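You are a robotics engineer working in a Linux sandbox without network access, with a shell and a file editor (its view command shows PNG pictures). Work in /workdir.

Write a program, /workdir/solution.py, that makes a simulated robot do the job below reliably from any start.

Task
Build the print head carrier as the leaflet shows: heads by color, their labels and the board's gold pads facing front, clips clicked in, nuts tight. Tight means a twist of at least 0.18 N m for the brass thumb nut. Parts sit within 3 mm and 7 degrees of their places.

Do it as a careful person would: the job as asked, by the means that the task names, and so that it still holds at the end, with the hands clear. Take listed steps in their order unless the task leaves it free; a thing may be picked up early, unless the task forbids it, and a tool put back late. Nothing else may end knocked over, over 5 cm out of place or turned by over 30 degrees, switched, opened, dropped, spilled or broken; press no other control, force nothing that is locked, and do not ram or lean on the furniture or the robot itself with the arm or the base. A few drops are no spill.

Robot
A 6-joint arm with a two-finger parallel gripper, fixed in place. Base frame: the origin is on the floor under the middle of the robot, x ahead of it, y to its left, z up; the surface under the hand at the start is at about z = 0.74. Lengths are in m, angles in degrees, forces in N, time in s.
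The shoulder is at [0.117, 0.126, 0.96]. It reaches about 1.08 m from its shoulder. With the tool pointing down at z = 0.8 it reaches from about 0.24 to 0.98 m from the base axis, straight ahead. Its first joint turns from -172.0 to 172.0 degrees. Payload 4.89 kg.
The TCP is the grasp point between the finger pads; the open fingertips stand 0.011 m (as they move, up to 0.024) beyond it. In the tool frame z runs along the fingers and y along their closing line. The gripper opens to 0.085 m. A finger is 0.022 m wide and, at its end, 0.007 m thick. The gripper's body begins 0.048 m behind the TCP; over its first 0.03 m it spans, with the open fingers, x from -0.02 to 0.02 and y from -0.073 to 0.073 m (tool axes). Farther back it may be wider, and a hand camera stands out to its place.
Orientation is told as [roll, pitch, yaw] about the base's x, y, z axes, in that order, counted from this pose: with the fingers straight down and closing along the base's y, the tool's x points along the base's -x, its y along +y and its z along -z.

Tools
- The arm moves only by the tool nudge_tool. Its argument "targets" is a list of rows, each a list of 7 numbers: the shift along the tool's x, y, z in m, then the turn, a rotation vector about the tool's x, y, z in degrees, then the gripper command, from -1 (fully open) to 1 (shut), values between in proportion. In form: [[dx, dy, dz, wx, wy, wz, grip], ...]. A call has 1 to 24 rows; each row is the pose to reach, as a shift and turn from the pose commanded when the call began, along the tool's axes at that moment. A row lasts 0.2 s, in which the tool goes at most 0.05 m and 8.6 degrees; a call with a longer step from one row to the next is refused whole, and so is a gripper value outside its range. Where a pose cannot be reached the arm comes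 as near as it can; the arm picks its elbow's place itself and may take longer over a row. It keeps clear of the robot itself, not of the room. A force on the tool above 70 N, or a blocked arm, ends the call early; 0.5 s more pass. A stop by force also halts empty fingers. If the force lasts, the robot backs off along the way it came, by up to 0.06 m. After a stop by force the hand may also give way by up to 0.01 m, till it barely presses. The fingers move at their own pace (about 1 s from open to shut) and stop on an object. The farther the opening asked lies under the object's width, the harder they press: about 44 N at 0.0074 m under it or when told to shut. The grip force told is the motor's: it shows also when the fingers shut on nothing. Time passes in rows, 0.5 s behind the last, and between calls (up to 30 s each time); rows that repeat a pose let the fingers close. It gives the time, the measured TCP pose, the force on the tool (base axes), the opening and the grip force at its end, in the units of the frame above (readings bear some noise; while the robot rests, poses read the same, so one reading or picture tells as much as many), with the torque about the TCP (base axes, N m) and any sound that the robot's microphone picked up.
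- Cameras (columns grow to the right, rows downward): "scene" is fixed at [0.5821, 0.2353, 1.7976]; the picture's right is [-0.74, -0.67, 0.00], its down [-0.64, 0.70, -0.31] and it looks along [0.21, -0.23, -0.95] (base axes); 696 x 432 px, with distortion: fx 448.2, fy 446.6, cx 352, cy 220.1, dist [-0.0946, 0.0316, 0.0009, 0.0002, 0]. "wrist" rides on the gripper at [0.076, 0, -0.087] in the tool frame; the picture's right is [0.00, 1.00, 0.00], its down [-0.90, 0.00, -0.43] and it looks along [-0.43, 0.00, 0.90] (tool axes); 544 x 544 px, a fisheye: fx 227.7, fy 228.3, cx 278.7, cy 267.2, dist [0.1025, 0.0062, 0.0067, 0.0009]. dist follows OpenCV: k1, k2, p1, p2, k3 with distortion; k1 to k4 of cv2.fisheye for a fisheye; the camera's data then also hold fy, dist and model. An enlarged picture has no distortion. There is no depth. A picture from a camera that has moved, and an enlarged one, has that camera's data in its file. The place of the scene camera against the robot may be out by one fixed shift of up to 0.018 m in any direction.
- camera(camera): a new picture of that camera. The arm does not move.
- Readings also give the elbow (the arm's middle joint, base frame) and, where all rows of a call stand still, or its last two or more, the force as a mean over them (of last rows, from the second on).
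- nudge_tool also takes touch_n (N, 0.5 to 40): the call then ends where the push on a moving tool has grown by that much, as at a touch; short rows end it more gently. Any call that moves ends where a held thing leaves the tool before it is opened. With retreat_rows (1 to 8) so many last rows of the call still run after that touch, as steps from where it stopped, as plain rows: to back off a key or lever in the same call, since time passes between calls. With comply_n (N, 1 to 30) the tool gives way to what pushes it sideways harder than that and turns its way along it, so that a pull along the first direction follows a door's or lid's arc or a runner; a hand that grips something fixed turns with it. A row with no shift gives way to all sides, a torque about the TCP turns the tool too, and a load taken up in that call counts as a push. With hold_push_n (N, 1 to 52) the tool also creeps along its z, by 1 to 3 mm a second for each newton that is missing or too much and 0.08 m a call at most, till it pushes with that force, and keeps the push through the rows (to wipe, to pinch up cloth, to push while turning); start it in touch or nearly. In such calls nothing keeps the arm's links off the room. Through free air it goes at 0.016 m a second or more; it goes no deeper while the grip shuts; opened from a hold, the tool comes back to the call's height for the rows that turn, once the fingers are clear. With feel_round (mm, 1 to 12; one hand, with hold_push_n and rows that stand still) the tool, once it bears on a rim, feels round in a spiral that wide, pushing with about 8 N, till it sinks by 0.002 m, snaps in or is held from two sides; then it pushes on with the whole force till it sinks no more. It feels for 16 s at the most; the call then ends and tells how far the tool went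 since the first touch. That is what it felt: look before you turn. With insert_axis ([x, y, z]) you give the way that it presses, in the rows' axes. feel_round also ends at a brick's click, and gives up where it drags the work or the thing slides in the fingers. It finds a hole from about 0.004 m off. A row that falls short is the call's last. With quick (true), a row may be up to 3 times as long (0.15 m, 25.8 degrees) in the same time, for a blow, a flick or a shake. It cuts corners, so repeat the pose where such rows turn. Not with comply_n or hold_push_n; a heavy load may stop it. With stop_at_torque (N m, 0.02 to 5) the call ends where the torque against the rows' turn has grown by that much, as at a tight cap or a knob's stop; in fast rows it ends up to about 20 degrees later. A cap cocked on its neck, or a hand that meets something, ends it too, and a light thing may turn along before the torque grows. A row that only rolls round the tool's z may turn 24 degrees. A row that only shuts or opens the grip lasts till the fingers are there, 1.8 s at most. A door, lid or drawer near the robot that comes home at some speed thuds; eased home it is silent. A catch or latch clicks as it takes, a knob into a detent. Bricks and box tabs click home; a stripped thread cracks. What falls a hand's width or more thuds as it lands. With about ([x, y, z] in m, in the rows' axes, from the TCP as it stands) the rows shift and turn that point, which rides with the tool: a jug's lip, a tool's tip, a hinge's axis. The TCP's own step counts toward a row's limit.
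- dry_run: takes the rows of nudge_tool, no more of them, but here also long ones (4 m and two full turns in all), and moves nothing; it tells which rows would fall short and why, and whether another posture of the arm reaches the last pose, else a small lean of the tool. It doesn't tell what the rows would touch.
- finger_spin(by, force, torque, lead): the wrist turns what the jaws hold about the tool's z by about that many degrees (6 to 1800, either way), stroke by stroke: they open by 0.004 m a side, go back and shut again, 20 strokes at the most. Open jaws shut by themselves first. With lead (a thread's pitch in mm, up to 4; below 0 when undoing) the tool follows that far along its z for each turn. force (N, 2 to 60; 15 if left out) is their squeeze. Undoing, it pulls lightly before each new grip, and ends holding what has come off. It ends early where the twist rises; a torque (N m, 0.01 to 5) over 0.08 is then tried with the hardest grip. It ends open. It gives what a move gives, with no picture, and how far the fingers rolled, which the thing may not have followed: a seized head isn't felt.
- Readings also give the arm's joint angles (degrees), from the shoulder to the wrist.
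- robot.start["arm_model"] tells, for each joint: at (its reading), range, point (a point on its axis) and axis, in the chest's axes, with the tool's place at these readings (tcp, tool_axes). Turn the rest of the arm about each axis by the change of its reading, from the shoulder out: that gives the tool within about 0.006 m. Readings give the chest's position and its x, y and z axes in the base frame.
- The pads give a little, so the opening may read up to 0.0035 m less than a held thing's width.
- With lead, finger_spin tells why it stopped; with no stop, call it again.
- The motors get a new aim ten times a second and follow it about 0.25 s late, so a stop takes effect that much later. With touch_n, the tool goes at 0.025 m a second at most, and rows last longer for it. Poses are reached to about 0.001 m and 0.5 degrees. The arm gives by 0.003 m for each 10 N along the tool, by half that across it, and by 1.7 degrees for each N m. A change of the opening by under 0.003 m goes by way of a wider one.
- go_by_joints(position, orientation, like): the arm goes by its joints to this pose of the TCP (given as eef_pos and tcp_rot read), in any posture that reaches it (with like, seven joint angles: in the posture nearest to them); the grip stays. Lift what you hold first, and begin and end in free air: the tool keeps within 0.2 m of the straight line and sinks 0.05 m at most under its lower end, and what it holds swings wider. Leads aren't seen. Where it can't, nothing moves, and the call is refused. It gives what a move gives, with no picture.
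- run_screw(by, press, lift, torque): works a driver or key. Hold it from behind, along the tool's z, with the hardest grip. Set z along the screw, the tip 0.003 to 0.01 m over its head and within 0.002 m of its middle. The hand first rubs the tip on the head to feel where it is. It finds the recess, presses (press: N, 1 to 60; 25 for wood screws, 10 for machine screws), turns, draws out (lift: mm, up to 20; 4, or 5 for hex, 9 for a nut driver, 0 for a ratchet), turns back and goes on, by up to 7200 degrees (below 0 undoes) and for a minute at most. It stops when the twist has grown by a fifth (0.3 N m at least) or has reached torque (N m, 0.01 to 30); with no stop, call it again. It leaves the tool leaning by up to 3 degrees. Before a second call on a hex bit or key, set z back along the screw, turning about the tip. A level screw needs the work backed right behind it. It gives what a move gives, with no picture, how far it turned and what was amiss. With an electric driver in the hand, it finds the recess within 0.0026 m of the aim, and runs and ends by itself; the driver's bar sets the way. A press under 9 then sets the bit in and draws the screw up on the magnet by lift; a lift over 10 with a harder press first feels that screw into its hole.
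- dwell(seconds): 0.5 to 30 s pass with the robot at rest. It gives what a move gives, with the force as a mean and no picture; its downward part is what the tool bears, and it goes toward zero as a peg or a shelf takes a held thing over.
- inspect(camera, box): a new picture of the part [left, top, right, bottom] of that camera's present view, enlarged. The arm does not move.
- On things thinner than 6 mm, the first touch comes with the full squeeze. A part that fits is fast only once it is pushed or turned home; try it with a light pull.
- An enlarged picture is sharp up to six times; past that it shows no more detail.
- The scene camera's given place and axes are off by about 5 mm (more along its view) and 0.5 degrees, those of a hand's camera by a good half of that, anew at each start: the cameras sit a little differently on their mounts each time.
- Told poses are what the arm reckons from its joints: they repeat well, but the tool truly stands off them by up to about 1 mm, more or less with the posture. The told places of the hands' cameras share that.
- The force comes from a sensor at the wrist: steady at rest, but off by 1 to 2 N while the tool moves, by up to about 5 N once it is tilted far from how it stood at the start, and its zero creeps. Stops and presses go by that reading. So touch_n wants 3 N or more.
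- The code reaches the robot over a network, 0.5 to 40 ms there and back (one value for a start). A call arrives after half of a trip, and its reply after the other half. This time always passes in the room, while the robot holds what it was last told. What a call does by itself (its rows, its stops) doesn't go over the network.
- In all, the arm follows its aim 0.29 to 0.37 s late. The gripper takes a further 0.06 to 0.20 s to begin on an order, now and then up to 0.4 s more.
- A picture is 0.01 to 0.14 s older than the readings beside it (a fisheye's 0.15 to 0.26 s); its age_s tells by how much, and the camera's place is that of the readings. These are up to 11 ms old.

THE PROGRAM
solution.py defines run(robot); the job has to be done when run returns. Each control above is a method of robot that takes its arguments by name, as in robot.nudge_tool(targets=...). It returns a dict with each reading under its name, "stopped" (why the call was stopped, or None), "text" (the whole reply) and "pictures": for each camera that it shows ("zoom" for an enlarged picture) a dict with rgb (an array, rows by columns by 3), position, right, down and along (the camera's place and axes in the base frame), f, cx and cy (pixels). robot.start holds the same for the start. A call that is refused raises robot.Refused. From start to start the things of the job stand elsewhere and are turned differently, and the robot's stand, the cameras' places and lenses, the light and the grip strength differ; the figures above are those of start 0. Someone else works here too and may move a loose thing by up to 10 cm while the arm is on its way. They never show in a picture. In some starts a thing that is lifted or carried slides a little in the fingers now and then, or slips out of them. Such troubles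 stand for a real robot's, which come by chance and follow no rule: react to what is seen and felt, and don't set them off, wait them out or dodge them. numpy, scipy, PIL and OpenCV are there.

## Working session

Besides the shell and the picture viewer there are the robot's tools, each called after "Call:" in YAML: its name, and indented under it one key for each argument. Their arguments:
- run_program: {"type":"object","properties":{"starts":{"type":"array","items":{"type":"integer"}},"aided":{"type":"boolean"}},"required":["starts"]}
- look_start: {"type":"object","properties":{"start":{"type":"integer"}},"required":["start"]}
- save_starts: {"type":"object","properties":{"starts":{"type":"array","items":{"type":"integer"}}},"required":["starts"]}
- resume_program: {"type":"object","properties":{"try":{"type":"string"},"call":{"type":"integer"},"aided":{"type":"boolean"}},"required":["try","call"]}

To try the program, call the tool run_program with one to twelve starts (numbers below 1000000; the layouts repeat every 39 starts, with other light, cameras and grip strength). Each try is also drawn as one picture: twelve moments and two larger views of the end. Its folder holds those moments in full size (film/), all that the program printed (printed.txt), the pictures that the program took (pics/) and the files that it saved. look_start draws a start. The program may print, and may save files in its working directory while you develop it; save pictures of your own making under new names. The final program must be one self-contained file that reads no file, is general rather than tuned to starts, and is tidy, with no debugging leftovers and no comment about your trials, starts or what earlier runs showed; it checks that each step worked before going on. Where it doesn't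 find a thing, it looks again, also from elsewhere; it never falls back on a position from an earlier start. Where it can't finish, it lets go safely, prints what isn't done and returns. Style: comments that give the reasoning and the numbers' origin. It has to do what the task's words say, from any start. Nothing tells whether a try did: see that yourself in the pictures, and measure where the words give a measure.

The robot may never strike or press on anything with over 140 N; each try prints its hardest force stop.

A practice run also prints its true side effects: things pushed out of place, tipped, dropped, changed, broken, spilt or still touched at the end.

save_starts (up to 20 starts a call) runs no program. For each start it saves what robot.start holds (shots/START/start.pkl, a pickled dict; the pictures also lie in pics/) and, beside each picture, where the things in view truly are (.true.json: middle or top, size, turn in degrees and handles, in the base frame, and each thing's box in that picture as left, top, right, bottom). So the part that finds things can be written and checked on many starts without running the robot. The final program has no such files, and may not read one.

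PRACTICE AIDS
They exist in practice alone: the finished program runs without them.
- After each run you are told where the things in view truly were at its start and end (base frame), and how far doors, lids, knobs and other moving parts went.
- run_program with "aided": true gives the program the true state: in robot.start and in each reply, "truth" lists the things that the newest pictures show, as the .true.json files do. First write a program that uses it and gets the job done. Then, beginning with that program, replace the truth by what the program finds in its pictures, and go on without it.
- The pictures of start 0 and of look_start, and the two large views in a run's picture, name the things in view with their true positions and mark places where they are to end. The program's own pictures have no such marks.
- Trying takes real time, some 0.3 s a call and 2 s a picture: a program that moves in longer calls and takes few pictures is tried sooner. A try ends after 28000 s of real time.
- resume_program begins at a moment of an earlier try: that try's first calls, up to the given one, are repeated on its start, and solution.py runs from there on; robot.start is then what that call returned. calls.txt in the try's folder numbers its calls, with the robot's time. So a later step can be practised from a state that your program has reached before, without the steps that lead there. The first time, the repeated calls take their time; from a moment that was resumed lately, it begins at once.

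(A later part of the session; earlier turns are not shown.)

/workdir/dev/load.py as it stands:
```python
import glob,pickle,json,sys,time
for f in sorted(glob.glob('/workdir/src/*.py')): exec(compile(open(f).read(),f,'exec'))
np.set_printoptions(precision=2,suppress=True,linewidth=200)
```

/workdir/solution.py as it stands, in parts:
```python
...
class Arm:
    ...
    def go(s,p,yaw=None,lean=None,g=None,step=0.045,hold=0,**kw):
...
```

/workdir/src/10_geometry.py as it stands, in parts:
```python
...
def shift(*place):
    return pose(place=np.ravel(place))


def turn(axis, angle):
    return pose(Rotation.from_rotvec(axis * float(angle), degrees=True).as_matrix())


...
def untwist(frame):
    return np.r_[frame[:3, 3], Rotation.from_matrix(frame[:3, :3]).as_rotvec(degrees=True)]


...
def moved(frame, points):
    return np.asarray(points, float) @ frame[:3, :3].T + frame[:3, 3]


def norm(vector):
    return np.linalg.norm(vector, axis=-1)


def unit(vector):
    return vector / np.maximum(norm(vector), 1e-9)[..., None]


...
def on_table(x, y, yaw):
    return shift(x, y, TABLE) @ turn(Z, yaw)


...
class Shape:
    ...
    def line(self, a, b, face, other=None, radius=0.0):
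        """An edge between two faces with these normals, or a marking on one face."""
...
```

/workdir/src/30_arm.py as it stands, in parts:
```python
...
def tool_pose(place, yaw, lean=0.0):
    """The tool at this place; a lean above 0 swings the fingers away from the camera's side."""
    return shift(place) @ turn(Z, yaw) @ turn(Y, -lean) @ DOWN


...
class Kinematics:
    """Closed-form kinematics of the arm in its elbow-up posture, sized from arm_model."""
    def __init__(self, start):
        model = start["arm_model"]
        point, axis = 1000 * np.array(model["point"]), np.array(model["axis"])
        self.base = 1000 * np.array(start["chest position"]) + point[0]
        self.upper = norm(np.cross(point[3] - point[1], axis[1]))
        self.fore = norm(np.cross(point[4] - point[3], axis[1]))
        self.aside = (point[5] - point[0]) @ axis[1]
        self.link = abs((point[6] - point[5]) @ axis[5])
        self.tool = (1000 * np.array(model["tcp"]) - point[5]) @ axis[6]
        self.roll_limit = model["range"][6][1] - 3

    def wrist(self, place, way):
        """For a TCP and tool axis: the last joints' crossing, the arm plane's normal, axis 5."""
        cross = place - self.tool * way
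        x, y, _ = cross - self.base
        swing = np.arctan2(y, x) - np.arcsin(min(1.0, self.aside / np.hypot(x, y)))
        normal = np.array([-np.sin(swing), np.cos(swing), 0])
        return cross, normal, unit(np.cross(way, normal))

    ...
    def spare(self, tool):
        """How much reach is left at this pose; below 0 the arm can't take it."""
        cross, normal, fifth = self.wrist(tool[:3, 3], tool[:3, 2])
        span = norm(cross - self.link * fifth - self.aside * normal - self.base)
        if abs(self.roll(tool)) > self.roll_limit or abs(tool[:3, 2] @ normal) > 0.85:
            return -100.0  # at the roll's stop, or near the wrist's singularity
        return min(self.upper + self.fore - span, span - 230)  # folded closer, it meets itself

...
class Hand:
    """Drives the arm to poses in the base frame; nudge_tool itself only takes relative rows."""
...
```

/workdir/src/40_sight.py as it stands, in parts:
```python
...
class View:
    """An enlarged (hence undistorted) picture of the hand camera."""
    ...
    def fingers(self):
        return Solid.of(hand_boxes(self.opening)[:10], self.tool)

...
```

View /workdir/dev/m.png

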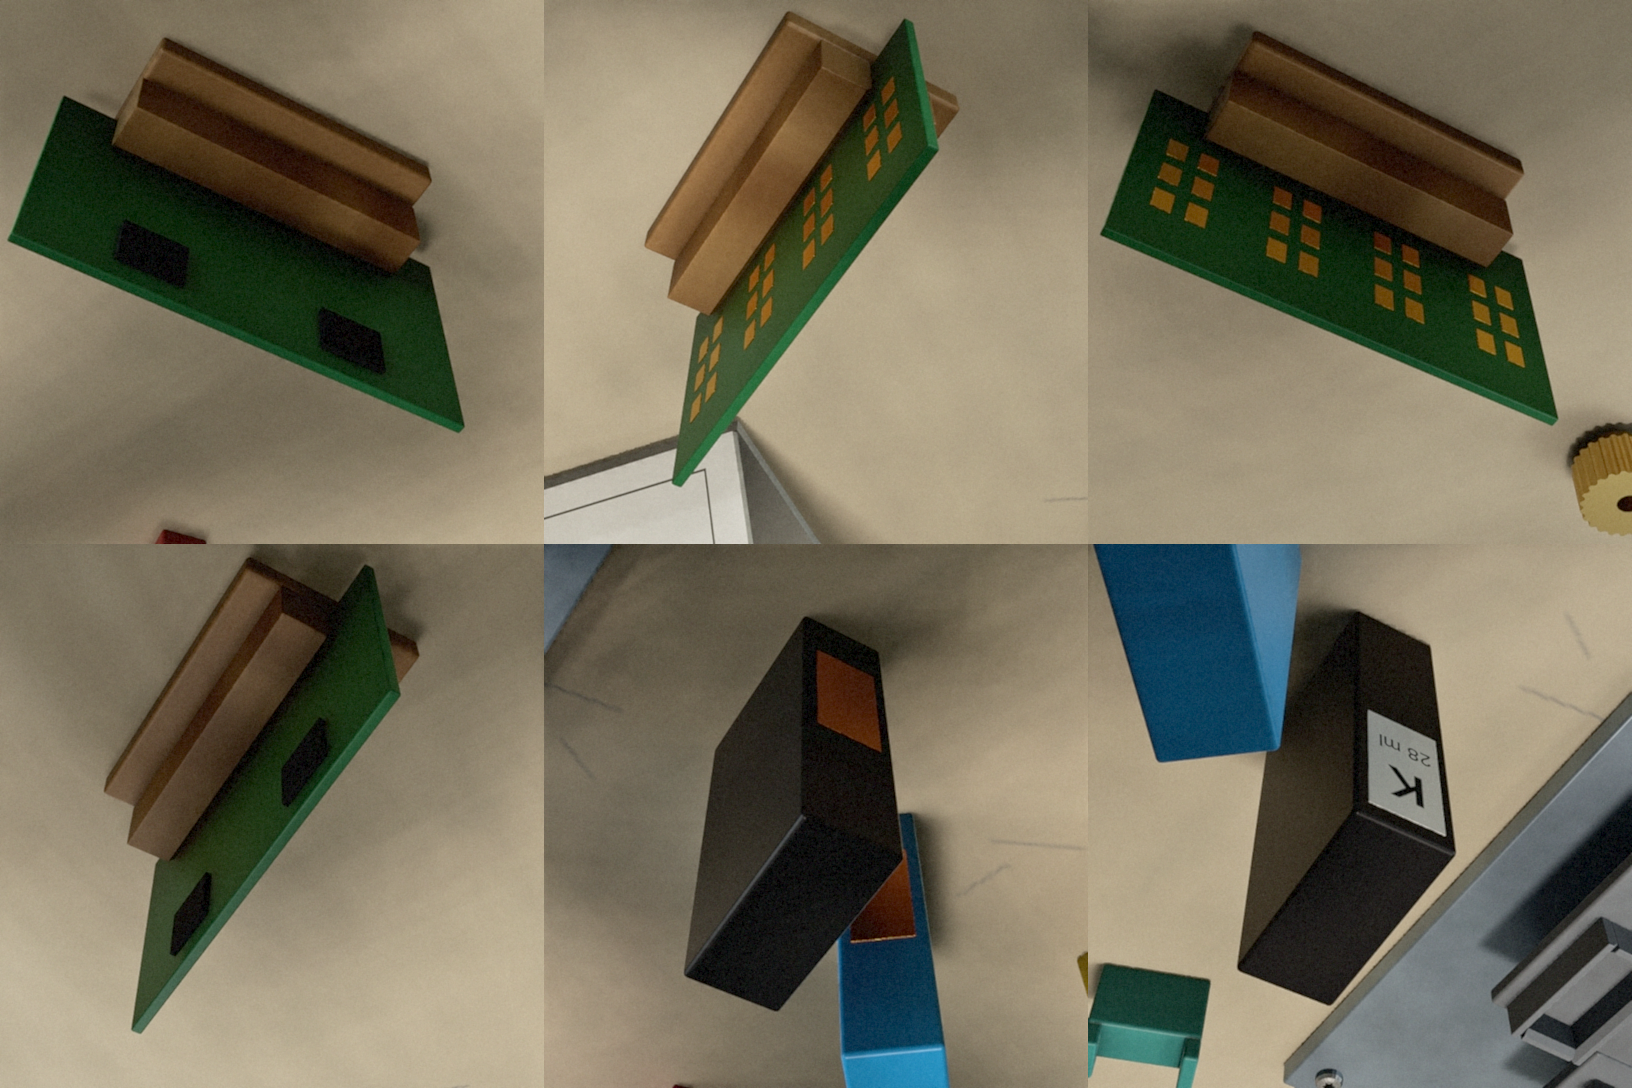

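```bash
cd /workdir; python3 - <<'E'
exec(open('dev/load.py').read())
for s,name in ((8,'board'),(15,'board'),(16,'board'),(15,'cover'),(16,'bar'),(4,'bar'),(12,'board'),(18,'board')):
    st=pickle.load(open(f'shots/{s}/start.pkl','rb'));K=Kinematics(st)
    th={}
    for c in('scene','wrist'):
        for t in json.load(open(f'shots/{s}/pics/000_{c}.true.json'))['things']: th[(t['name'],tuple(t['centre']))]=t
    t=[t for t in th.values() if name in t['name']][0]
    c=np.array(t['centre'])*1000;sz=np.array(t['size'])*1000
    az=np.degrees(np.arctan2(c[1],c[0]-60))
    print(s,name,c,'axis from radial',(t['yaw']-az+90)%180-90)
    for tilt in (0,5,10,15,20):
      row=[]
      for lean in (0,15,30,45,55,65,75,85):
        best=-999
        for y in (0,180):
          for sg in(1,-1):
            for off in (-40,0,40):
              for ts in (1,-1):
                T=on_table(c[0],c[1],t['yaw']+y)@shift(off,0,max(8,sz[2]-2))@turn(X,ts*tilt)@turn(Y,sg*lean)@DOWN@shift(0,0,-18)
                cross, normal, fifth = K.wrist(T[:3, 3], T[:3, 2])
                span = norm(cross - K.link * fifth - K.aside * normal - K.base)
                best=max(best,K.upper+K.fore-span)
        row.append(round(best))
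      print('  tilt',tilt,row)
print(K.upper,K.fore,K.link,K.aside,K.tool,st['arm_model']['range'])
E
```

```text
8 board [955. 426. 769.] axis from radial 82.54659565015407
  tilt 0 [-65, -60, -59, -58, -61, -68, -84, -127]
  tilt 5 [-42, -38, -38, -41, -46, -56, -75, -124]
  tilt 10 [-19, -16, -18, -25, -32, -44, -67, -121]
  tilt 15 [2, 5, 0, -9, -19, -34, -59, -119]
  tilt 20 [22, 24, 18, 5, -8, -24, -51, -117]
15 board [1020.  321.  769.] axis from radial 84.51135318013544
  tilt 0 [-87, -85, -84, -84, -88, -97, -115, -158]
  tilt 5 [-64, -62, -63, -67, -74, -85, -106, -155]
  tilt 10 [-41, -40, -43, -50, -59, -73, -98, -153]
  tilt 15 [-20, -19, -25, -35, -46, -62, -90, -150]
  tilt 20 [0, 0, -7, -21, -34, -52, -82, -149]
16 board [1004.  263.  769.] axis from radial 84.43207293524912
  tilt 0 [-55, -53, -51, -52, -57, -65, -84, -127]
  tilt 5 [-31, -30, -31, -35, -42, -53, -76, -124]
  tilt 10 [-9, -8, -11, -18, -27, -42, -67, -122]
  tilt 15 [12, 13, 8, -2, -14, -31, -59, -120]
  tilt 20 [32, 33, 25, 12, -2, -20, -52, -118]
15 cover [1022.   63.  749.] axis from radial 74.25313194173992
  tilt 0 [-29, -15, -6, -2, -4, -7, -14, -42]
  tilt 5 [-7, 7, 14, 14, 10, 3, -7, -38]
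  tilt 10 [15, 28, 33, 30, 23, 13, -1, -34]
  tilt 15 [35, 47, 50, 44, 35, 22, 5, -30]
  tilt 20 [54, 66, 66, 57, 46, 31, 11, -26]
16 bar [1013.   82.  747.] axis from radial -88.91784944173838
  tilt 0 [-32, -31, -33, -39, -44, -51, -60, -81]
  tilt 5 [-9, -9, -14, -23, -32, -42, -54, -77]
  tilt 10 [13, 12, 5, -9, -21, -34, -49, -72]
  tilt 15 [34, 32, 22, 4, -11, -28, -44, -68]
  tilt 20 [54, 52, 40, 18, -2, -22, -41, -65]
4 bar [1023. -238.  747.] axis from radial 31.882147610948948
  tilt 0 [-33, 22, 68, 98, 104, 96, 73, 36]
  tilt 5 [-21, 34, 78, 104, 109, 100, 75, 37]
  tilt 10 [-9, 44, 86, 110, 113, 103, 77, 38]
  tilt 15 [2, 54, 94, 116, 117, 105, 79, 39]
  tilt 20 [12, 63, 101, 120, 120, 107, 80, 39]
12 board [954. 234. 769.] axis from radial -69.66782490370005
  tilt 0 [12, 31, 45, 52, 51, 44, 25, -31]
  tilt 5 [34, 52, 63, 65, 61, 49, 26, -31]
  tilt 10 [55, 73, 81, 78, 69, 54, 27, -31]
  tilt 15 [76, 92, 97, 90, 77, 58, 27, -32]
  tilt 20 [95, 110, 112, 100, 85, 61, 28, -32]
18 board [955. 246. 769.] axis from radial 51.63118860200109
  tilt 0 [18, 58, 92, 116, 124, 123, 107, 52]
  tilt 5 [37, 76, 108, 127, 132, 128, 108, 52]
  tilt 10 [55, 93, 122, 138, 140, 131, 108, 52]
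  tilt 15 [72, 109, 136, 148, 146, 135, 108, 51]
  tilt 20 [88, 124, 148, 157, 152, 137, 108, 51]
424.9652136980073 391.9414438498378 99.95957000000004 133.99647000000002 242.08161999999996 [[-170.0, 170.0], [-95.0, 112.0], [0.0, 0.0], [2.0, 164.0], [-66.0, 273.0], [-170.0, 170.0], [-175.0, 175.0]]
```

```bash
cd /workdir; cat > src/45_eye.py <<'E'
class Eye:
    """The hand camera, with the error of its mount once that is known."""

    def __init__(self, hand):
        self.hand, self.lens = hand, hand.robot.start["pictures"]["wrist"]
        self.error = np.eye(4)  # the true camera in the frame of the told one

    @property
    def mount(self):
        return MOUNT @ self.error

    def shoot(self, box):
        reply = self.hand.robot.inspect(camera="wrist", box=[int(round(v)) for v in box])
        view = View(reply["pictures"]["zoom"], self.hand.aim, self.hand.opening)
        view.camera = view.told @ self.error
        return view

    def wide(self):
        """The widest window that the hand leaves free: about 60 degrees, above the fingers."""
        x, y = self.lens["cx"], self.lens["cy"]
        return self.shoot([x - 108, y - 160, x + 108, y + 32])

    def at(self, points, margin=8):
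        """A window round the points; 92 pixels is the sixfold enlargement that is still sharp."""
        seen = moved(inv(self.hand.aim @ self.mount), points)
        angle = np.minimum(np.arctan2(norm(seen[:, :2]), seen[:, 2]), 0.95)[:, None]
        bent = angle * np.polyval([*self.lens["dist"][::-1], 1], angle ** 2) * unit(seen[:, :2])
        pixels = bent * [self.lens["f"], self.lens["fy"]] + [self.lens["cx"], self.lens["cy"]]
        middle = (pixels.max(0) + pixels.min(0)) / 2
        half = np.maximum(np.ptp(pixels, axis=0) / 2 + margin, 40)
        return self.shoot(np.clip([*(middle - half), *(middle + half)], 0, 543))


E
cat > dev/e5.py <<'E'
import pickle,time
np.set_printoptions(precision=2,suppress=True,linewidth=200)
def run(robot):
    hand=Hand(robot);eye=Eye(hand);log=[];truth={}
    base=hand.arm.base
    st=[(560,a,0) for a in (-34,-12,10,32,54)]+[(800,a,8) for a in (48,32,16,0,-16,-32)]
    for r,a,lean in st:
        T=tool_pose([base[0]+r*np.cos(np.radians(a)),base[1]+r*np.sin(np.radians(a)),TABLE+310],a,lean)
        hand.go(T)
        v=eye.wide()
        log.append(dict(rgb=v.rgb,f=v.focal,c=v.centre,told=v.told,tool=T,measured=hand.measured))
        print(hand.arm.spare(T),untwist(inv(T)@hand.measured),untwist(inv(T@MOUNT)@v.told),v.focal,v.centre)
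    pickle.dump(log,open('log.pkl','wb'))
E
cat src/10* src/30* src/40* src/45* dev/e5.py > solution.py
```

```text
(no output)
```

Call:
run_program:
  starts: [0,8,9,15]
  aided: true

```text
start 0: the program ran to its end; ended at 23 s after 22 calls; force stops 0; side effects: none; picture: runs/008_start0/film.png
truly, at the start (base frame, m): rod bearing middle [0.614, 0.068, 0.75], turned 133.0 degrees; rod bearing middle [0.722, -0.026, 0.75], turned -28.0 degrees; oil felt middle [0.852, 0.18, 0.75], turned 103.0 degrees; bearing cover middle [0.907, 0.35, 0.749], turned 169.0 degrees; contact board middle [0.929, 0.22, 0.769], turned -107.0 degrees; brass thumb nut middle [0.739, 0.305, 0.748], turned -83.0 degrees; brass thumb nut middle [0.766, 0.204, 0.748], turned -76.0 degrees; encoder fork middle [1.027, -0.016, 0.753], turned 119.0 degrees; line sensor middle [0.969, -0.096, 0.754], turned -160.0 degrees; cable clamp middle [0.626, -0.335, 0.752], turned -62.0 degrees; belt anchor middle [0.849, -0.241, 0.751], turned 118.0 degrees; black print head middle [0.667, -0.139, 0.772], turned -155.0 degrees; cyan print head middle [0.858, -0.29, 0.772], turned -91.0 degrees; magenta print head middle [0.682, -0.303, 0.772], turned -90.0 degrees; yellow print head middle [0.892, -0.398, 0.772], turned -126.0 degrees; latch bar middle [0.976, -0.196, 0.747], turned -141.0 degrees
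truly, at the end (base frame, m): rod bearing middle [0.614, 0.068, 0.75], turned 133.0 degrees; rod bearing middle [0.722, -0.026, 0.75], turned -28.0 degrees; oil felt middle [0.852, 0.18, 0.75], turned 103.0 degrees; bearing cover middle [0.907, 0.35, 0.749], turned 169.0 degrees; contact board middle [0.929, 0.22, 0.769], turned -107.0 degrees; brass thumb nut middle [0.739, 0.305, 0.748], turned -83.0 degrees; brass thumb nut middle [0.766, 0.204, 0.748], turned -76.0 degrees; encoder fork middle [1.027, -0.016, 0.753], turned 119.0 degrees; line sensor middle [0.969, -0.096, 0.754], turned -160.0 degrees; cable clamp middle [0.626, -0.335, 0.752], turned -62.0 degrees; belt anchor middle [0.849, -0.241, 0.751], turned 118.0 degrees; black print head middle [0.667, -0.139, 0.772], turned -155.0 degrees; cyan print head middle [0.858, -0.29, 0.772], turned -91.0 degrees; magenta print head middle [0.682, -0.303, 0.772], turned -90.0 degrees; yellow print head middle [0.892, -0.398, 0.772], turned -126.0 degrees; latch bar middle [0.976, -0.196, 0.747], turned -141.0 degrees
262.9083154596111 [ 0.16 -0.41 -0.1   0.1   0.1   0.2 ] [ 0.26  0.43  0.31  0.04 -0.18  0.13] 478.7 [271.  437.7]
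262.908315459611 [ 0.5   0.13  0.   -0.2   0.2  -0.1 ] [-0.03  0.62  0.07  0.11  0.13 -0.1 ] 478.7 [271.  437.7]
262.908315459611 [ 0.06  0.78 -0.2   0.2  -0.3   0.1 ] [ 1.1  -0.04  0.65 -0.25 -0.29 -0.05] 478.7 [271.  437.7]
262.9083154596111 [ 0.68  0.24  0.8  -0.1   0.3   0.  ] [-0.09  0.14  0.62  0.29  0.02 -0.05] 478.7 [271.  437.7]
262.908315459611 [ 0.87  0.43  0.    0.3   0.1  -0.  ] [ 0.54 -0.26  0.1   0.12 -0.27 -0.18] 478.7 [271.  437.7]
89.47437175608604 [-0.17 -0.59  0.53  0.06 -0.   -0.3 ] [-1.28  0.58  1.02  0.08 -0.02 -0.34] 478.7 [271.  437.7]
89.47437175608616 [ 0.42  0.29  0.55 -0.17 -0.1   0.2 ] [-0.01 -0.16  0.65 -0.04  0.05  0.25] 478.7 [271.  437.7]
89.47437175608616 [ 0.26 -0.05  0.17 -0.03 -0.1  -0.2 ] [-0.6  -0.33  0.66 -0.09  0.05 -0.22] 478.7 [271.  437.7]
89.47437175608616 [-0.27  0.    0.24 -0.27  0.2   0.2 ] [-0.3   0.86  0.6   0.15  0.17  0.2 ] 478.7 [271.  437.7]
89.47437175608604 [-0.07 -0.28  0.01 -0.1  -0.    0.  ] [ 0.01  0.24  0.67 -0.06  0.06 -0.08] 478.7 [271.  437.7]
89.47437175608616 [ 0.21 -0.29 -0.94 -0.04  0.2  -0.3 ] [-0.36  1.02 -0.49  0.1   0.08 -0.31] 478.7 [271.  437.7]

start 8: the program ran to its end; ended at 25 s after 22 calls; force stops 0; side effects: none; picture: runs/008_start8/film.png
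truly, at the start (base frame, m): rod bearing middle [0.682, 0.354, 0.75], turned 178.0 degrees; rod bearing middle [0.86, 0.447, 0.75], turned 149.0 degrees; oil felt middle [0.678, 0.173, 0.75], turned 130.0 degrees; bearing cover middle [0.852, 0.33, 0.749], turned -167.0 degrees; contact board middle [0.955, 0.426, 0.769], turned -72.0 degrees; brass thumb nut middle [0.813, 0.565, 0.748], turned 64.0 degrees; brass thumb nut middle [0.788, 0.405, 0.748], turned -102.0 degrees; encoder fork middle [0.607, 0.127, 0.753], turned 95.0 degrees; line sensor middle [0.801, -0.223, 0.754], turned 176.0 degrees; cable clamp middle [0.862, -0.083, 0.752], turned 177.0 degrees; belt anchor middle [0.973, 0.074, 0.751], turned 124.0 degrees; black print head middle [0.737, -0.005, 0.772], turned -80.0 degrees; cyan print head middle [0.808, -0.077, 0.772], turned -88.0 degrees; magenta print head middle [0.792, -0.138, 0.772], turned -127.0 degrees; yellow print head middle [0.728, -0.136, 0.772], turned -127.0 degrees; latch bar middle [0.63, -0.016, 0.747], turned -28.0 degrees
truly, at the end (base frame, m): rod bearing middle [0.682, 0.354, 0.75], turned 178.0 degrees; rod bearing middle [0.86, 0.447, 0.75], turned 149.0 degrees; oil felt middle [0.678, 0.173, 0.75], turned 130.0 degrees; bearing cover middle [0.852, 0.33, 0.749], turned -167.0 degrees; contact board middle [0.955, 0.426, 0.769], turned -72.0 degrees; brass thumb nut middle [0.813, 0.565, 0.748], turned 64.0 degrees; brass thumb nut middle [0.788, 0.405, 0.748], turned -102.0 degrees; encoder fork middle [0.607, 0.127, 0.753], turned 95.0 degrees; line sensor middle [0.801, -0.223, 0.754], turned 176.0 degrees; cable clamp middle [0.862, -0.083, 0.752], turned 177.0 degrees; belt anchor middle [0.973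, 0.074, 0.751], turned 124.0 degrees; black print head middle [0.737, -0.005, 0.772], turned -80.0 degrees; cyan print head middle [0.808, -0.077, 0.772], turned -88.0 degrees; magenta print head middle [0.792, -0.138, 0.772], turned -127.0 degrees; yellow print head middle [0.728, -0.136, 0.772], turned -127.0 degrees; latch bar middle [0.63, -0.016, 0.747], turned -28.0 degrees
262.84144820317897 [-0.23 -0.27 -0.3  -0.2  -0.2   0.1 ] [-0.68  0.46  0.33 -0.08  0.16  0.14] 478.7 [271.  437.7]
262.8414482031791 [ 0.27  0.49  0.3   0.3   0.2  -0.1 ] [ 0.39  0.09  0.26  0.24 -0.2  -0.25] 478.7 [271.  437.7]
262.84144820317897 [-0.12  0.65 -0.3   0.   -0.2   0.2 ] [-0.18  0.1  -0.17 -0.17  0.04  0.16] 478.7 [271.  437.7]
262.8414482031791 [ 0.97  0.54 -0.4   0.2   0.1  -0.2 ] [-0.16 -0.53 -0.81  0.1   0.05 -0.27] 478.7 [271.  437.7]
262.84144820317897 [ 0.32 -0.16 -0.4  -0.1   0.2   0.1 ] [-0.6   0.   -0.55  0.12  0.13  0.17] 478.7 [271.  437.7]
89.396800477297 [ 0.37  0.16 -0.46 -0.21 -0.1  -0.1 ] [-0.97 -0.39 -0.7  -0.09  0.34  0.03] 478.7 [271.  437.7]
89.39680047729712 [ 0.24 -0.16 -1.04 -0.1  -0.2  -0.  ] [-0.87 -0.35 -0.68 -0.21  0.22  0.09] 478.7 [271.  437.7]
89.396800477297 [-0.57  0.05 -0.32  0.09 -0.1  -0.1 ] [-0.34  0.32  0.   -0.04  0.05 -0.11] 478.7 [271.  437.7]
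89.396800477297 [ 0.75  0.    0.3   0.1  -0.   -0.  ] [-0.5  -0.64  0.33  0.05 -0.03 -0.01] 478.7 [271.  437.7]
89.39680047729689 [ 0.33 -0.36  0.76 -0.01 -0.   -0.1 ] [-0.85 -0.76  0.73  0.03  0.11 -0.06] 478.7 [271.  437.7]
89.396800477297 [15.99 79.7  -2.05 -0.95  0.01 -4.65] [ 71.51 -13.16  -8.31   0.06   2.94  -3.85] 478.7 [271.  437.7]

start 9: the program ran to its end; ended at 26 s after 22 calls; force stops 0; side effects: none; picture: runs/008_start9/film.png
truly, at the start (base frame, m): rod bearing middle [0.986, 0.323, 0.75], turned -170.0 degrees; rod bearing middle [0.967, 0.158, 0.75], turned -111.0 degrees; oil felt middle [1.031, 0.414, 0.75], turned 108.0 degrees; bearing cover middle [0.609, 0.176, 0.749], turned 169.0 degrees; contact board middle [0.839, 0.344, 0.769], turned -64.0 degrees; brass thumb nut middle [0.656, 0.38, 0.748], turned -81.0 degrees; brass thumb nut middle [0.774, 0.456, 0.748], turned -83.0 degrees; encoder fork middle [0.849, 0.244, 0.753], turned -156.0 degrees; line sensor middle [0.743, 0.073, 0.754], turned 156.0 degrees; cable clamp middle [0.958, -0.218, 0.752], turned -21.0 degrees; belt anchor middle [0.979, 0.043, 0.751], turned -137.0 degrees; black print head middle [0.798, -0.079, 0.772], turned 25.0 degrees; cyan print head middle [0.908, -0.12, 0.772], turned -98.0 degrees; magenta print head middle [0.766, -0.208, 0.772], turned -106.0 degrees; yellow print head middle [0.822, -0.295, 0.772], turned -104.0 degrees; latch bar middle [0.609, -0.046, 0.747], turned 139.0 degrees
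truly, at the end (base frame, m): rod bearing middle [0.986, 0.323, 0.75], turned -170.0 degrees; rod bearing middle [0.967, 0.158, 0.75], turned -111.0 degrees; oil felt middle [1.031, 0.414, 0.75], turned 108.0 degrees; bearing cover middle [0.609, 0.176, 0.749], turned 169.0 degrees; contact board middle [0.839, 0.344, 0.769], turned -64.0 degrees; brass thumb nut middle [0.656, 0.38, 0.748], turned -81.0 degrees; brass thumb nut middle [0.774, 0.456, 0.748], turned -83.0 degrees; encoder fork middle [0.849, 0.244, 0.753], turned -156.0 degrees; line sensor middle [0.743, 0.073, 0.754], turned 156.0 degrees; cable clamp middle [0.958, -0.218, 0.752], turned -21.0 degrees; belt anchor middle [0.979, 0.043, 0.751], turned -137.0 degrees; black print head middle [0.798, -0.079, 0.772], turned 25.0 degrees; cyan print head middle [0.908, -0.12, 0.772], turned -98.0 degrees; magenta print head middle [0.766, -0.208, 0.772], turned -106.0 degrees; yellow print head middle [0.822, -0.295, 0.772], turned -104.0 degrees; latch bar middle [0.609, -0.046, 0.747], turned 139.0 degrees
262.6750509113749 [ 0.13  0.09  0.1   0.1  -0.   -0.1 ] [ 0.4   0.49  0.24  0.01 -0.12 -0.23] 478.7 [271.  437.7]
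262.6750509113749 [ 0.21  0.7   0.   -0.1  -0.2   0.1 ] [ 0.35 -0.13  0.27 -0.17  0.03  0.08] 478.7 [271.  437.7]
262.6750509113748 [-0.08 -0.16 -0.1  -0.2   0.1   0.1 ] [-0.5   0.65  0.2   0.15  0.18  0.08] 478.7 [271.  437.7]
262.6750509113748 [-0.05 -0.1  -0.3   0.2  -0.   -0.1 ] [-0.2   0.51  0.24  0.04 -0.15 -0.24] 478.7 [271.  437.7]
262.6750509113749 [ 0.38 -0.08  0.7  -0.2  -0.1   0.2 ] [-0.46 -0.49  0.54  0.04  0.14  0.22] 478.7 [271.  437.7]
89.29107758744362 [-0.43 -0.39  0.26  0.09 -0.   -0.1 ] [-0.91  0.53  0.74  0.11  0.07 -0.18] 478.7 [271.  437.7]
89.29107758744374 [-0.24  0.28  0.03 -0.1   0.2   0.  ] [-0.54  0.94  0.53  0.27  0.15 -0.03] 478.7 [271.  437.7]
89.29107758744374 [-0.13 -0.03 -0.29 -0.01 -0.   -0.1 ] [-0.51  0.64 -0.02  0.06  0.09 -0.16] 478.7 [271.  437.7]
89.29107758744362 [ 0.  -0.3  0.   0.2 -0.   0. ] [ 0.1   0.36  0.27  0.08 -0.18 -0.14] 478.7 [271.  437.7]
89.29107758744374 [-0.38 -0.1  -0.35 -0.2  -0.    0.  ] [-0.46  0.48 -0.01  0.04  0.18 -0.01] 478.7 [271.  437.7]
89.29107758744374 [ 0.42 -0.03 -0.56  0.09  0.1  -0.1 ] [ 0.71  0.34 -0.46  0.18 -0.09 -0.23] 478.7 [271.  437.7]

start 15: the program ran to its end; ended at 25 s after 22 calls; force stops 0; side effects: none; picture: runs/008_start15/film.png
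truly, at the start (base frame, m): rod bearing middle [0.69, 0.044, 0.75], turned 18.0 degrees; rod bearing middle [0.727, 0.385, 0.75], turned 58.0 degrees; oil felt middle [0.71, 0.121, 0.75], turned 3.0 degrees; bearing cover middle [1.022, 0.063, 0.749], turned -102.0 degrees; contact board middle [1.02, 0.321, 0.769], turned -77.0 degrees; brass thumb nut middle [0.856, 0.328, 0.748], turned -177.0 degrees; brass thumb nut middle [0.818, 0.399, 0.748], turned -75.0 degrees; encoder fork middle [0.846, 0.26, 0.753], turned 70.0 degrees; line sensor middle [0.987, -0.087, 0.754], turned -104.0 degrees; cable clamp middle [0.841, -0.229, 0.752], turned -77.0 degrees; belt anchor middle [1.045, -0.124, 0.751], turned -98.0 degrees; black print head middle [0.89, -0.095, 0.772], turned 60.0 degrees; cyan print head middle [0.749, -0.125, 0.772], turned -113.0 degrees; magenta print head middle [0.676, -0.202, 0.772], turned -132.0 degrees; yellow print head middle [0.741, -0.276, 0.772], turned -78.0 degrees; latch bar middle [0.885, -0.385, 0.747], turned 144.0 degrees
truly, at the end (base frame, m): rod bearing middle [0.69, 0.044, 0.75], turned 18.0 degrees; rod bearing middle [0.727, 0.385, 0.75], turned 58.0 degrees; oil felt middle [0.71, 0.121, 0.75], turned 3.0 degrees; bearing cover middle [1.022, 0.063, 0.749], turned -102.0 degrees; contact board middle [1.02, 0.321, 0.769], turned -77.0 degrees; brass thumb nut middle [0.856, 0.328, 0.748], turned -177.0 degrees; brass thumb nut middle [0.818, 0.399, 0.748], turned -75.0 degrees; encoder fork middle [0.846, 0.26, 0.753], turned 70.0 degrees; line sensor middle [0.987, -0.087, 0.754], turned -104.0 degrees; cable clamp middle [0.841, -0.229, 0.752], turned -77.0 degrees; belt anchor middle [1.045, -0.124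, 0.751], turned -98.0 degrees; black print head middle [0.89, -0.095, 0.772], turned 60.0 degrees; cyan print head middle [0.749, -0.125, 0.772], turned -113.0 degrees; magenta print head middle [0.676, -0.202, 0.772], turned -132.0 degrees; yellow print head middle [0.741, -0.276, 0.772], turned -78.0 degrees; latch bar middle [0.885, -0.385, 0.747], turned 144.0 degrees
262.9995396451127 [ 0.68 -0.89  0.   -0.1  -0.1   0.1 ] [-1.22 -1.15 -0.22 -0.17  0.03  0.12] 478.7 [271.  437.7]
262.9995396451128 [ 0.33  0.27 -0.4   0.1  -0.2   0.  ] [ 0.24 -0.99 -0.25 -0.23 -0.1  -0.12] 478.7 [271.  437.7]
262.9995396451127 [ 0.3   0.01 -0.4   0.    0.1  -0.1 ] [-0.19 -0.27 -0.57  0.09  0.06 -0.08] 478.7 [271.  437.7]
262.9995396451127 [ 0.43  0.08 -0.4  -0.1   0.1   0.  ] [ 0.2  -0.67 -0.54  0.07  0.02 -0.04] 478.7 [271.  437.7]
262.9995396451127 [ 0.03  0.3  -0.4  -0.1   0.1   0.1 ] [ 0.62 -0.06 -0.47  0.13  0.04  0.07] 478.7 [271.  437.7]
89.5784976176783 [-0.6  -0.68 -0.02 -0.11  0.3  -0.1 ] [-0.26  0.54  0.15  0.24  0.05 -0.09] 478.7 [271.  437.7]
89.57849761767841 [-0.16 -0.12 -0.28  0.01 -0.3   0.1 ] [ 0.51 -1.06 -0.18 -0.33 -0.07 -0.01] 478.7 [271.  437.7]
89.57849761767818 [ 0.11 -0.39 -0.12  0.09 -0.1  -0.1 ] [-0.05 -1.05 -0.42 -0.16 -0.05 -0.23] 478.7 [271.  437.7]
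89.5784976176783 [-0.04  0.2  -0.3   0.11  0.    0.1 ] [ 0.4  -0.44 -0.5  -0.05 -0.13 -0.04] 478.7 [271.  437.7]
89.57849761767818 [ 0.53 -0.35 -0.07  0.   -0.2   0.  ] [-0.35 -1.63 -0.09 -0.27  0.01 -0.02] 478.7 [271.  437.7]
89.57849761767841 [-0.02 -0.38  0.41  0.   -0.1  -0.  ] [-0.69 -0.94  0.49 -0.13 -0.01 -0.05] 478.7 [271.  437.7]
```

```bash
ls /workdir/runs
```

```text
002_start1
003_start1
004_start1
005_start5
006_start1
007_start1
008_start0
008_start15
008_start8
008_start9
```

```bash
cd /workdir; tail -5 runs/008_start8/calls.txt | cut -c1-900; cat runs/007_start1/printed.txt; cat > dev/svm.py <<'E'
import pickle,cv2,numpy as np,sys
L=pickle.load(open(sys.argv[1]+'/log.pkl','rb'))
ims=[cv2.resize(l['rgb'][...,::-1],(400,400),interpolation=cv2.INTER_AREA) for l in L]
while len(ims)%4: ims.append(ims[0]*0)
cv2.imwrite('dev/m.png',np.vstack([np.hstack(ims[k:k+4]) for k in range(0,len(ims),4)]))
E
python3 dev/svm.py runs/008_start8
```

```text
18 20.5 s inspect
19 22.6 s nudge_tool
20 22.6 s inspect
21 25.1 s nudge_tool
22 25.2 s inspect
-72.57917232287217 (array([-0.4,  0.1, -0.1]), array([ 0.1203,  0.0788, -0.0184])) [-0.2994  0.0006  0.9541]
0.0853 (array([-0.3, -0.1, -0.4]), array([-0.0755, -0.0556, -0.0121]))
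0.0551 (array([-0.3, -0.1, -0.4]), array([-0.0755, -0.0556, -0.0121]))
0.0343 (array([-0.3, -0.1, -0.4]), array([-0.0755, -0.0556, -0.0121]))
0.0213 (array([-0.3, -0.1, -0.4]), array([-0.0755, -0.0556, -0.0121]))
0.0 (array([-0.3, -0.1, -0.4]), array([-0.0755, -0.0556, -0.0121]))
Traceback (most recent call last):
  File "solution.py", line 70, in run
    A.go([0.5,0.2,1.0],0,0,hold=2);print(A.err())
    ~~~~^^^^^^^^^^^^^^^^^^^^^^^^^^
  File "solution.py", line 30, in go
    s.rows(P[i:i+18],**kw)
    ~~~~~~^^^^^^^^^^^^^^^^
  File "solution.py", line 17, in rows
    s.r=s.robot.nudge_tool(targets=[[float(x) for x in r] for r in rows],**kw)
        ~~~~~~~~~~~~~~~~~~^^^^^^^^^^^^^^^^^^^^^^^^^^^^^^^^^^^^^^^^^^^^^^^^^^^^
Refused: row 1 steps farther than a row can; nothing moved
```

View /workdir/dev/m.png

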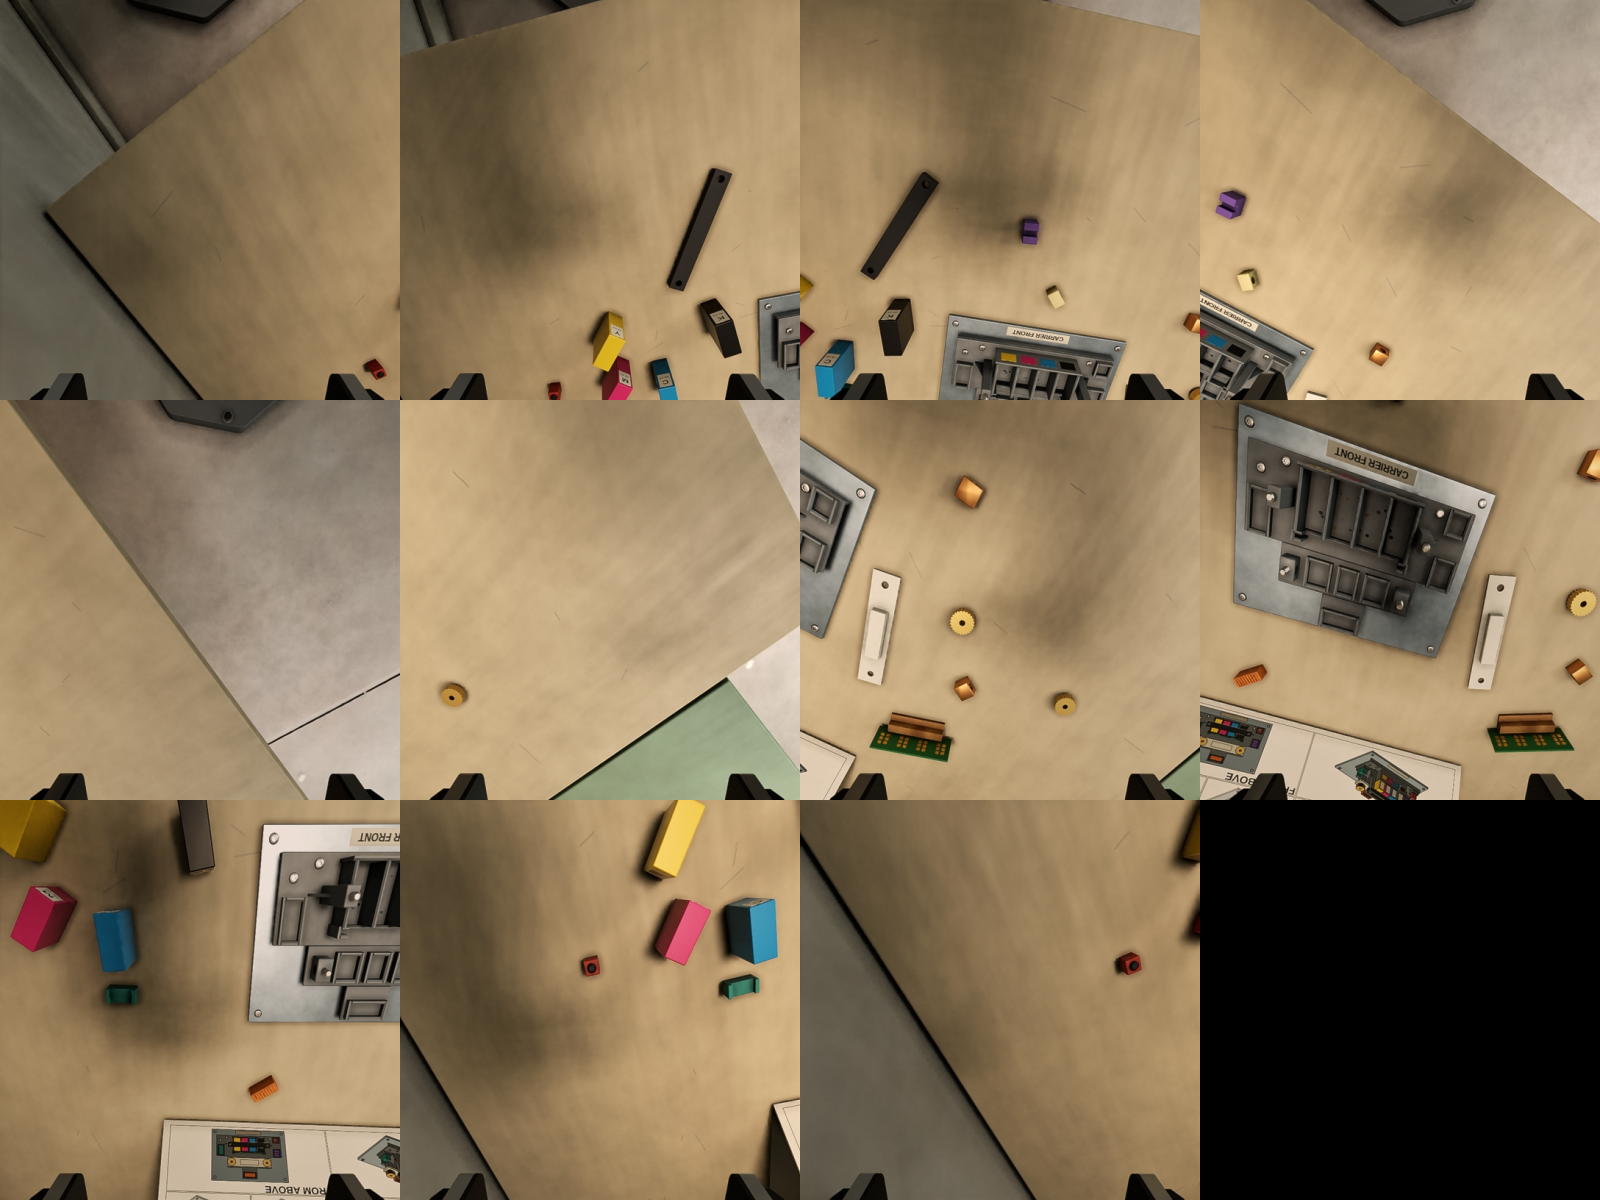

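```bash
cd /workdir; cat > dev/orth.py <<'E'
exec(open('dev/load.py').read())
def proj(p,P):
    v=(P-1000*np.array(p['position']))@np.c_[p['right'],p['down'],p['along']]
    k=p['dist']
    if 'fish' in str(p.get('model')):
        th=np.arctan2(norm(v[...,:2]),v[...,2])[...,None];d=th*np.polyval([*k[::-1],1],th**2)*unit(v[...,:2])
    else:
        x=v[...,:2]/v[...,2:];r=np.minimum((x**2).sum(-1,keepdims=True),2);d=x*(1+k[0]*r+k[1]*r*r)
    return (d*[p['f'],p['fy']]+[p['cx'],p['cy']]).astype(np.float32)
ims=[]
xs=np.arange(1400,200,-4.);ys=np.arange(900,-750,-4.)
P=np.stack(np.broadcast_arrays(xs[:,None],ys[None],740.),-1)
for s in range(20):
    st=pickle.load(open(f'shots/{s}/start.pkl','rb'))
    o=[cv2.remap(st['pictures'][c]['rgb'],proj(st['pictures'][c],P),None,cv2.INTER_LINEAR) for c in('scene','wrist')]
    im=np.where((o[0].sum(-1)>0)[...,None],o[0],o[1]).astype(np.uint8).copy() if sys.argv[1]=='s' else o[1].copy()
    for y in(-500,0,500): cv2.line(im,(int((900-y)/4),0),(int((900-y)/4),300),(255,0,0),1)
    for x in(500,1000): cv2.line(im,(0,int((1400-x)/4)),(420,int((1400-x)/4)),(255,0,0),1)
    cv2.putText(im,str(s),(5,20),0,0.7,(255,255,0),2);ims.append(im[...,::-1])
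    print(s,st['pictures']['scene']['position'],st['eef_pos'],st['tcp_rot'])
cv2.imwrite('dev/m.png',np.vstack([np.hstack(ims[k:k+4]) for k in range(0,20,4)]))
E
python3 dev/orth.py s
```

```text
0 [0.58 0.24 1.8 ] [0.5557, -0.0762, 1.087] [0.0, -0.1, 0.1]
1 [0.4  0.2  1.84] [0.5365, -0.1645, 1.0711] [0.0, 0.0, 0.0]
2 [ 0.46 -0.07  1.8 ] [0.4613, -0.3316, 1.1262] [-0.1, -0.1, -0.1]
3 [0.39 0.35 2.13] [0.5523, -0.1211, 1.1251] [0.0, 0.0, 0.0]
4 [0.45 0.06 1.87] [0.5478, -0.1182, 1.0998] [0.0, 0.0, 0.0]
5 [0.34 0.08 1.84] [0.4868, -0.2536, 1.11] [0.1, 0.1, 0.0]
6 [ 0.17 -0.    2.18] [0.5544, 0.078, 1.0717] [-0.1, 0.1, 0.0]
7 [0.35 0.08 1.78] [0.4185, 0.1963, 1.0943] [0.0, 0.0, 0.0]
8 [ 0.54 -0.07  1.77] [0.5338, 0.1873, 1.1205] [0.0, 0.0, 0.0]
9 [0.56 0.09 1.86] [0.5324, 0.1743, 1.0325] [0.0, 0.0, 0.0]
10 [0.37 0.6  1.75] [0.6289, 0.0454, 1.0833] [0.1, 0.0, 0.0]
11 [0.37 0.11 1.89] [0.4102, 0.3022, 1.0299] [0.0, 0.0, 0.0]
12 [ 0.5  -0.13  1.87] [0.444, -0.229, 1.0479] [0.0, 0.0, 0.0]
13 [0.41 0.32 1.76] [0.3706, 0.2325, 1.0434] [0.0, 0.0, 0.0]
14 [0.43 0.11 1.83] [0.3675, -0.2501, 1.0715] [0.0, -0.1, 0.0]
15 [0.54 0.   1.86] [0.3928, 0.3523, 1.0186] [0.0, 0.1, 0.0]
16 [0.51 0.18 1.79] [0.5108, 0.3694, 1.0551] [0.0, 0.0, 0.0]
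17 [0.53 0.35 1.8 ] [0.5473, 0.2339, 1.0849] [0.0, 0.0, 0.0]
18 [0.28 0.74 1.5 ] [0.5476, 0.1186, 1.1239] [0.0, 0.0, 0.0]
19 [0.53 0.15 1.76] [0.5644, 0.1101, 1.1164] [0.0, 0.0, 0.0]
```

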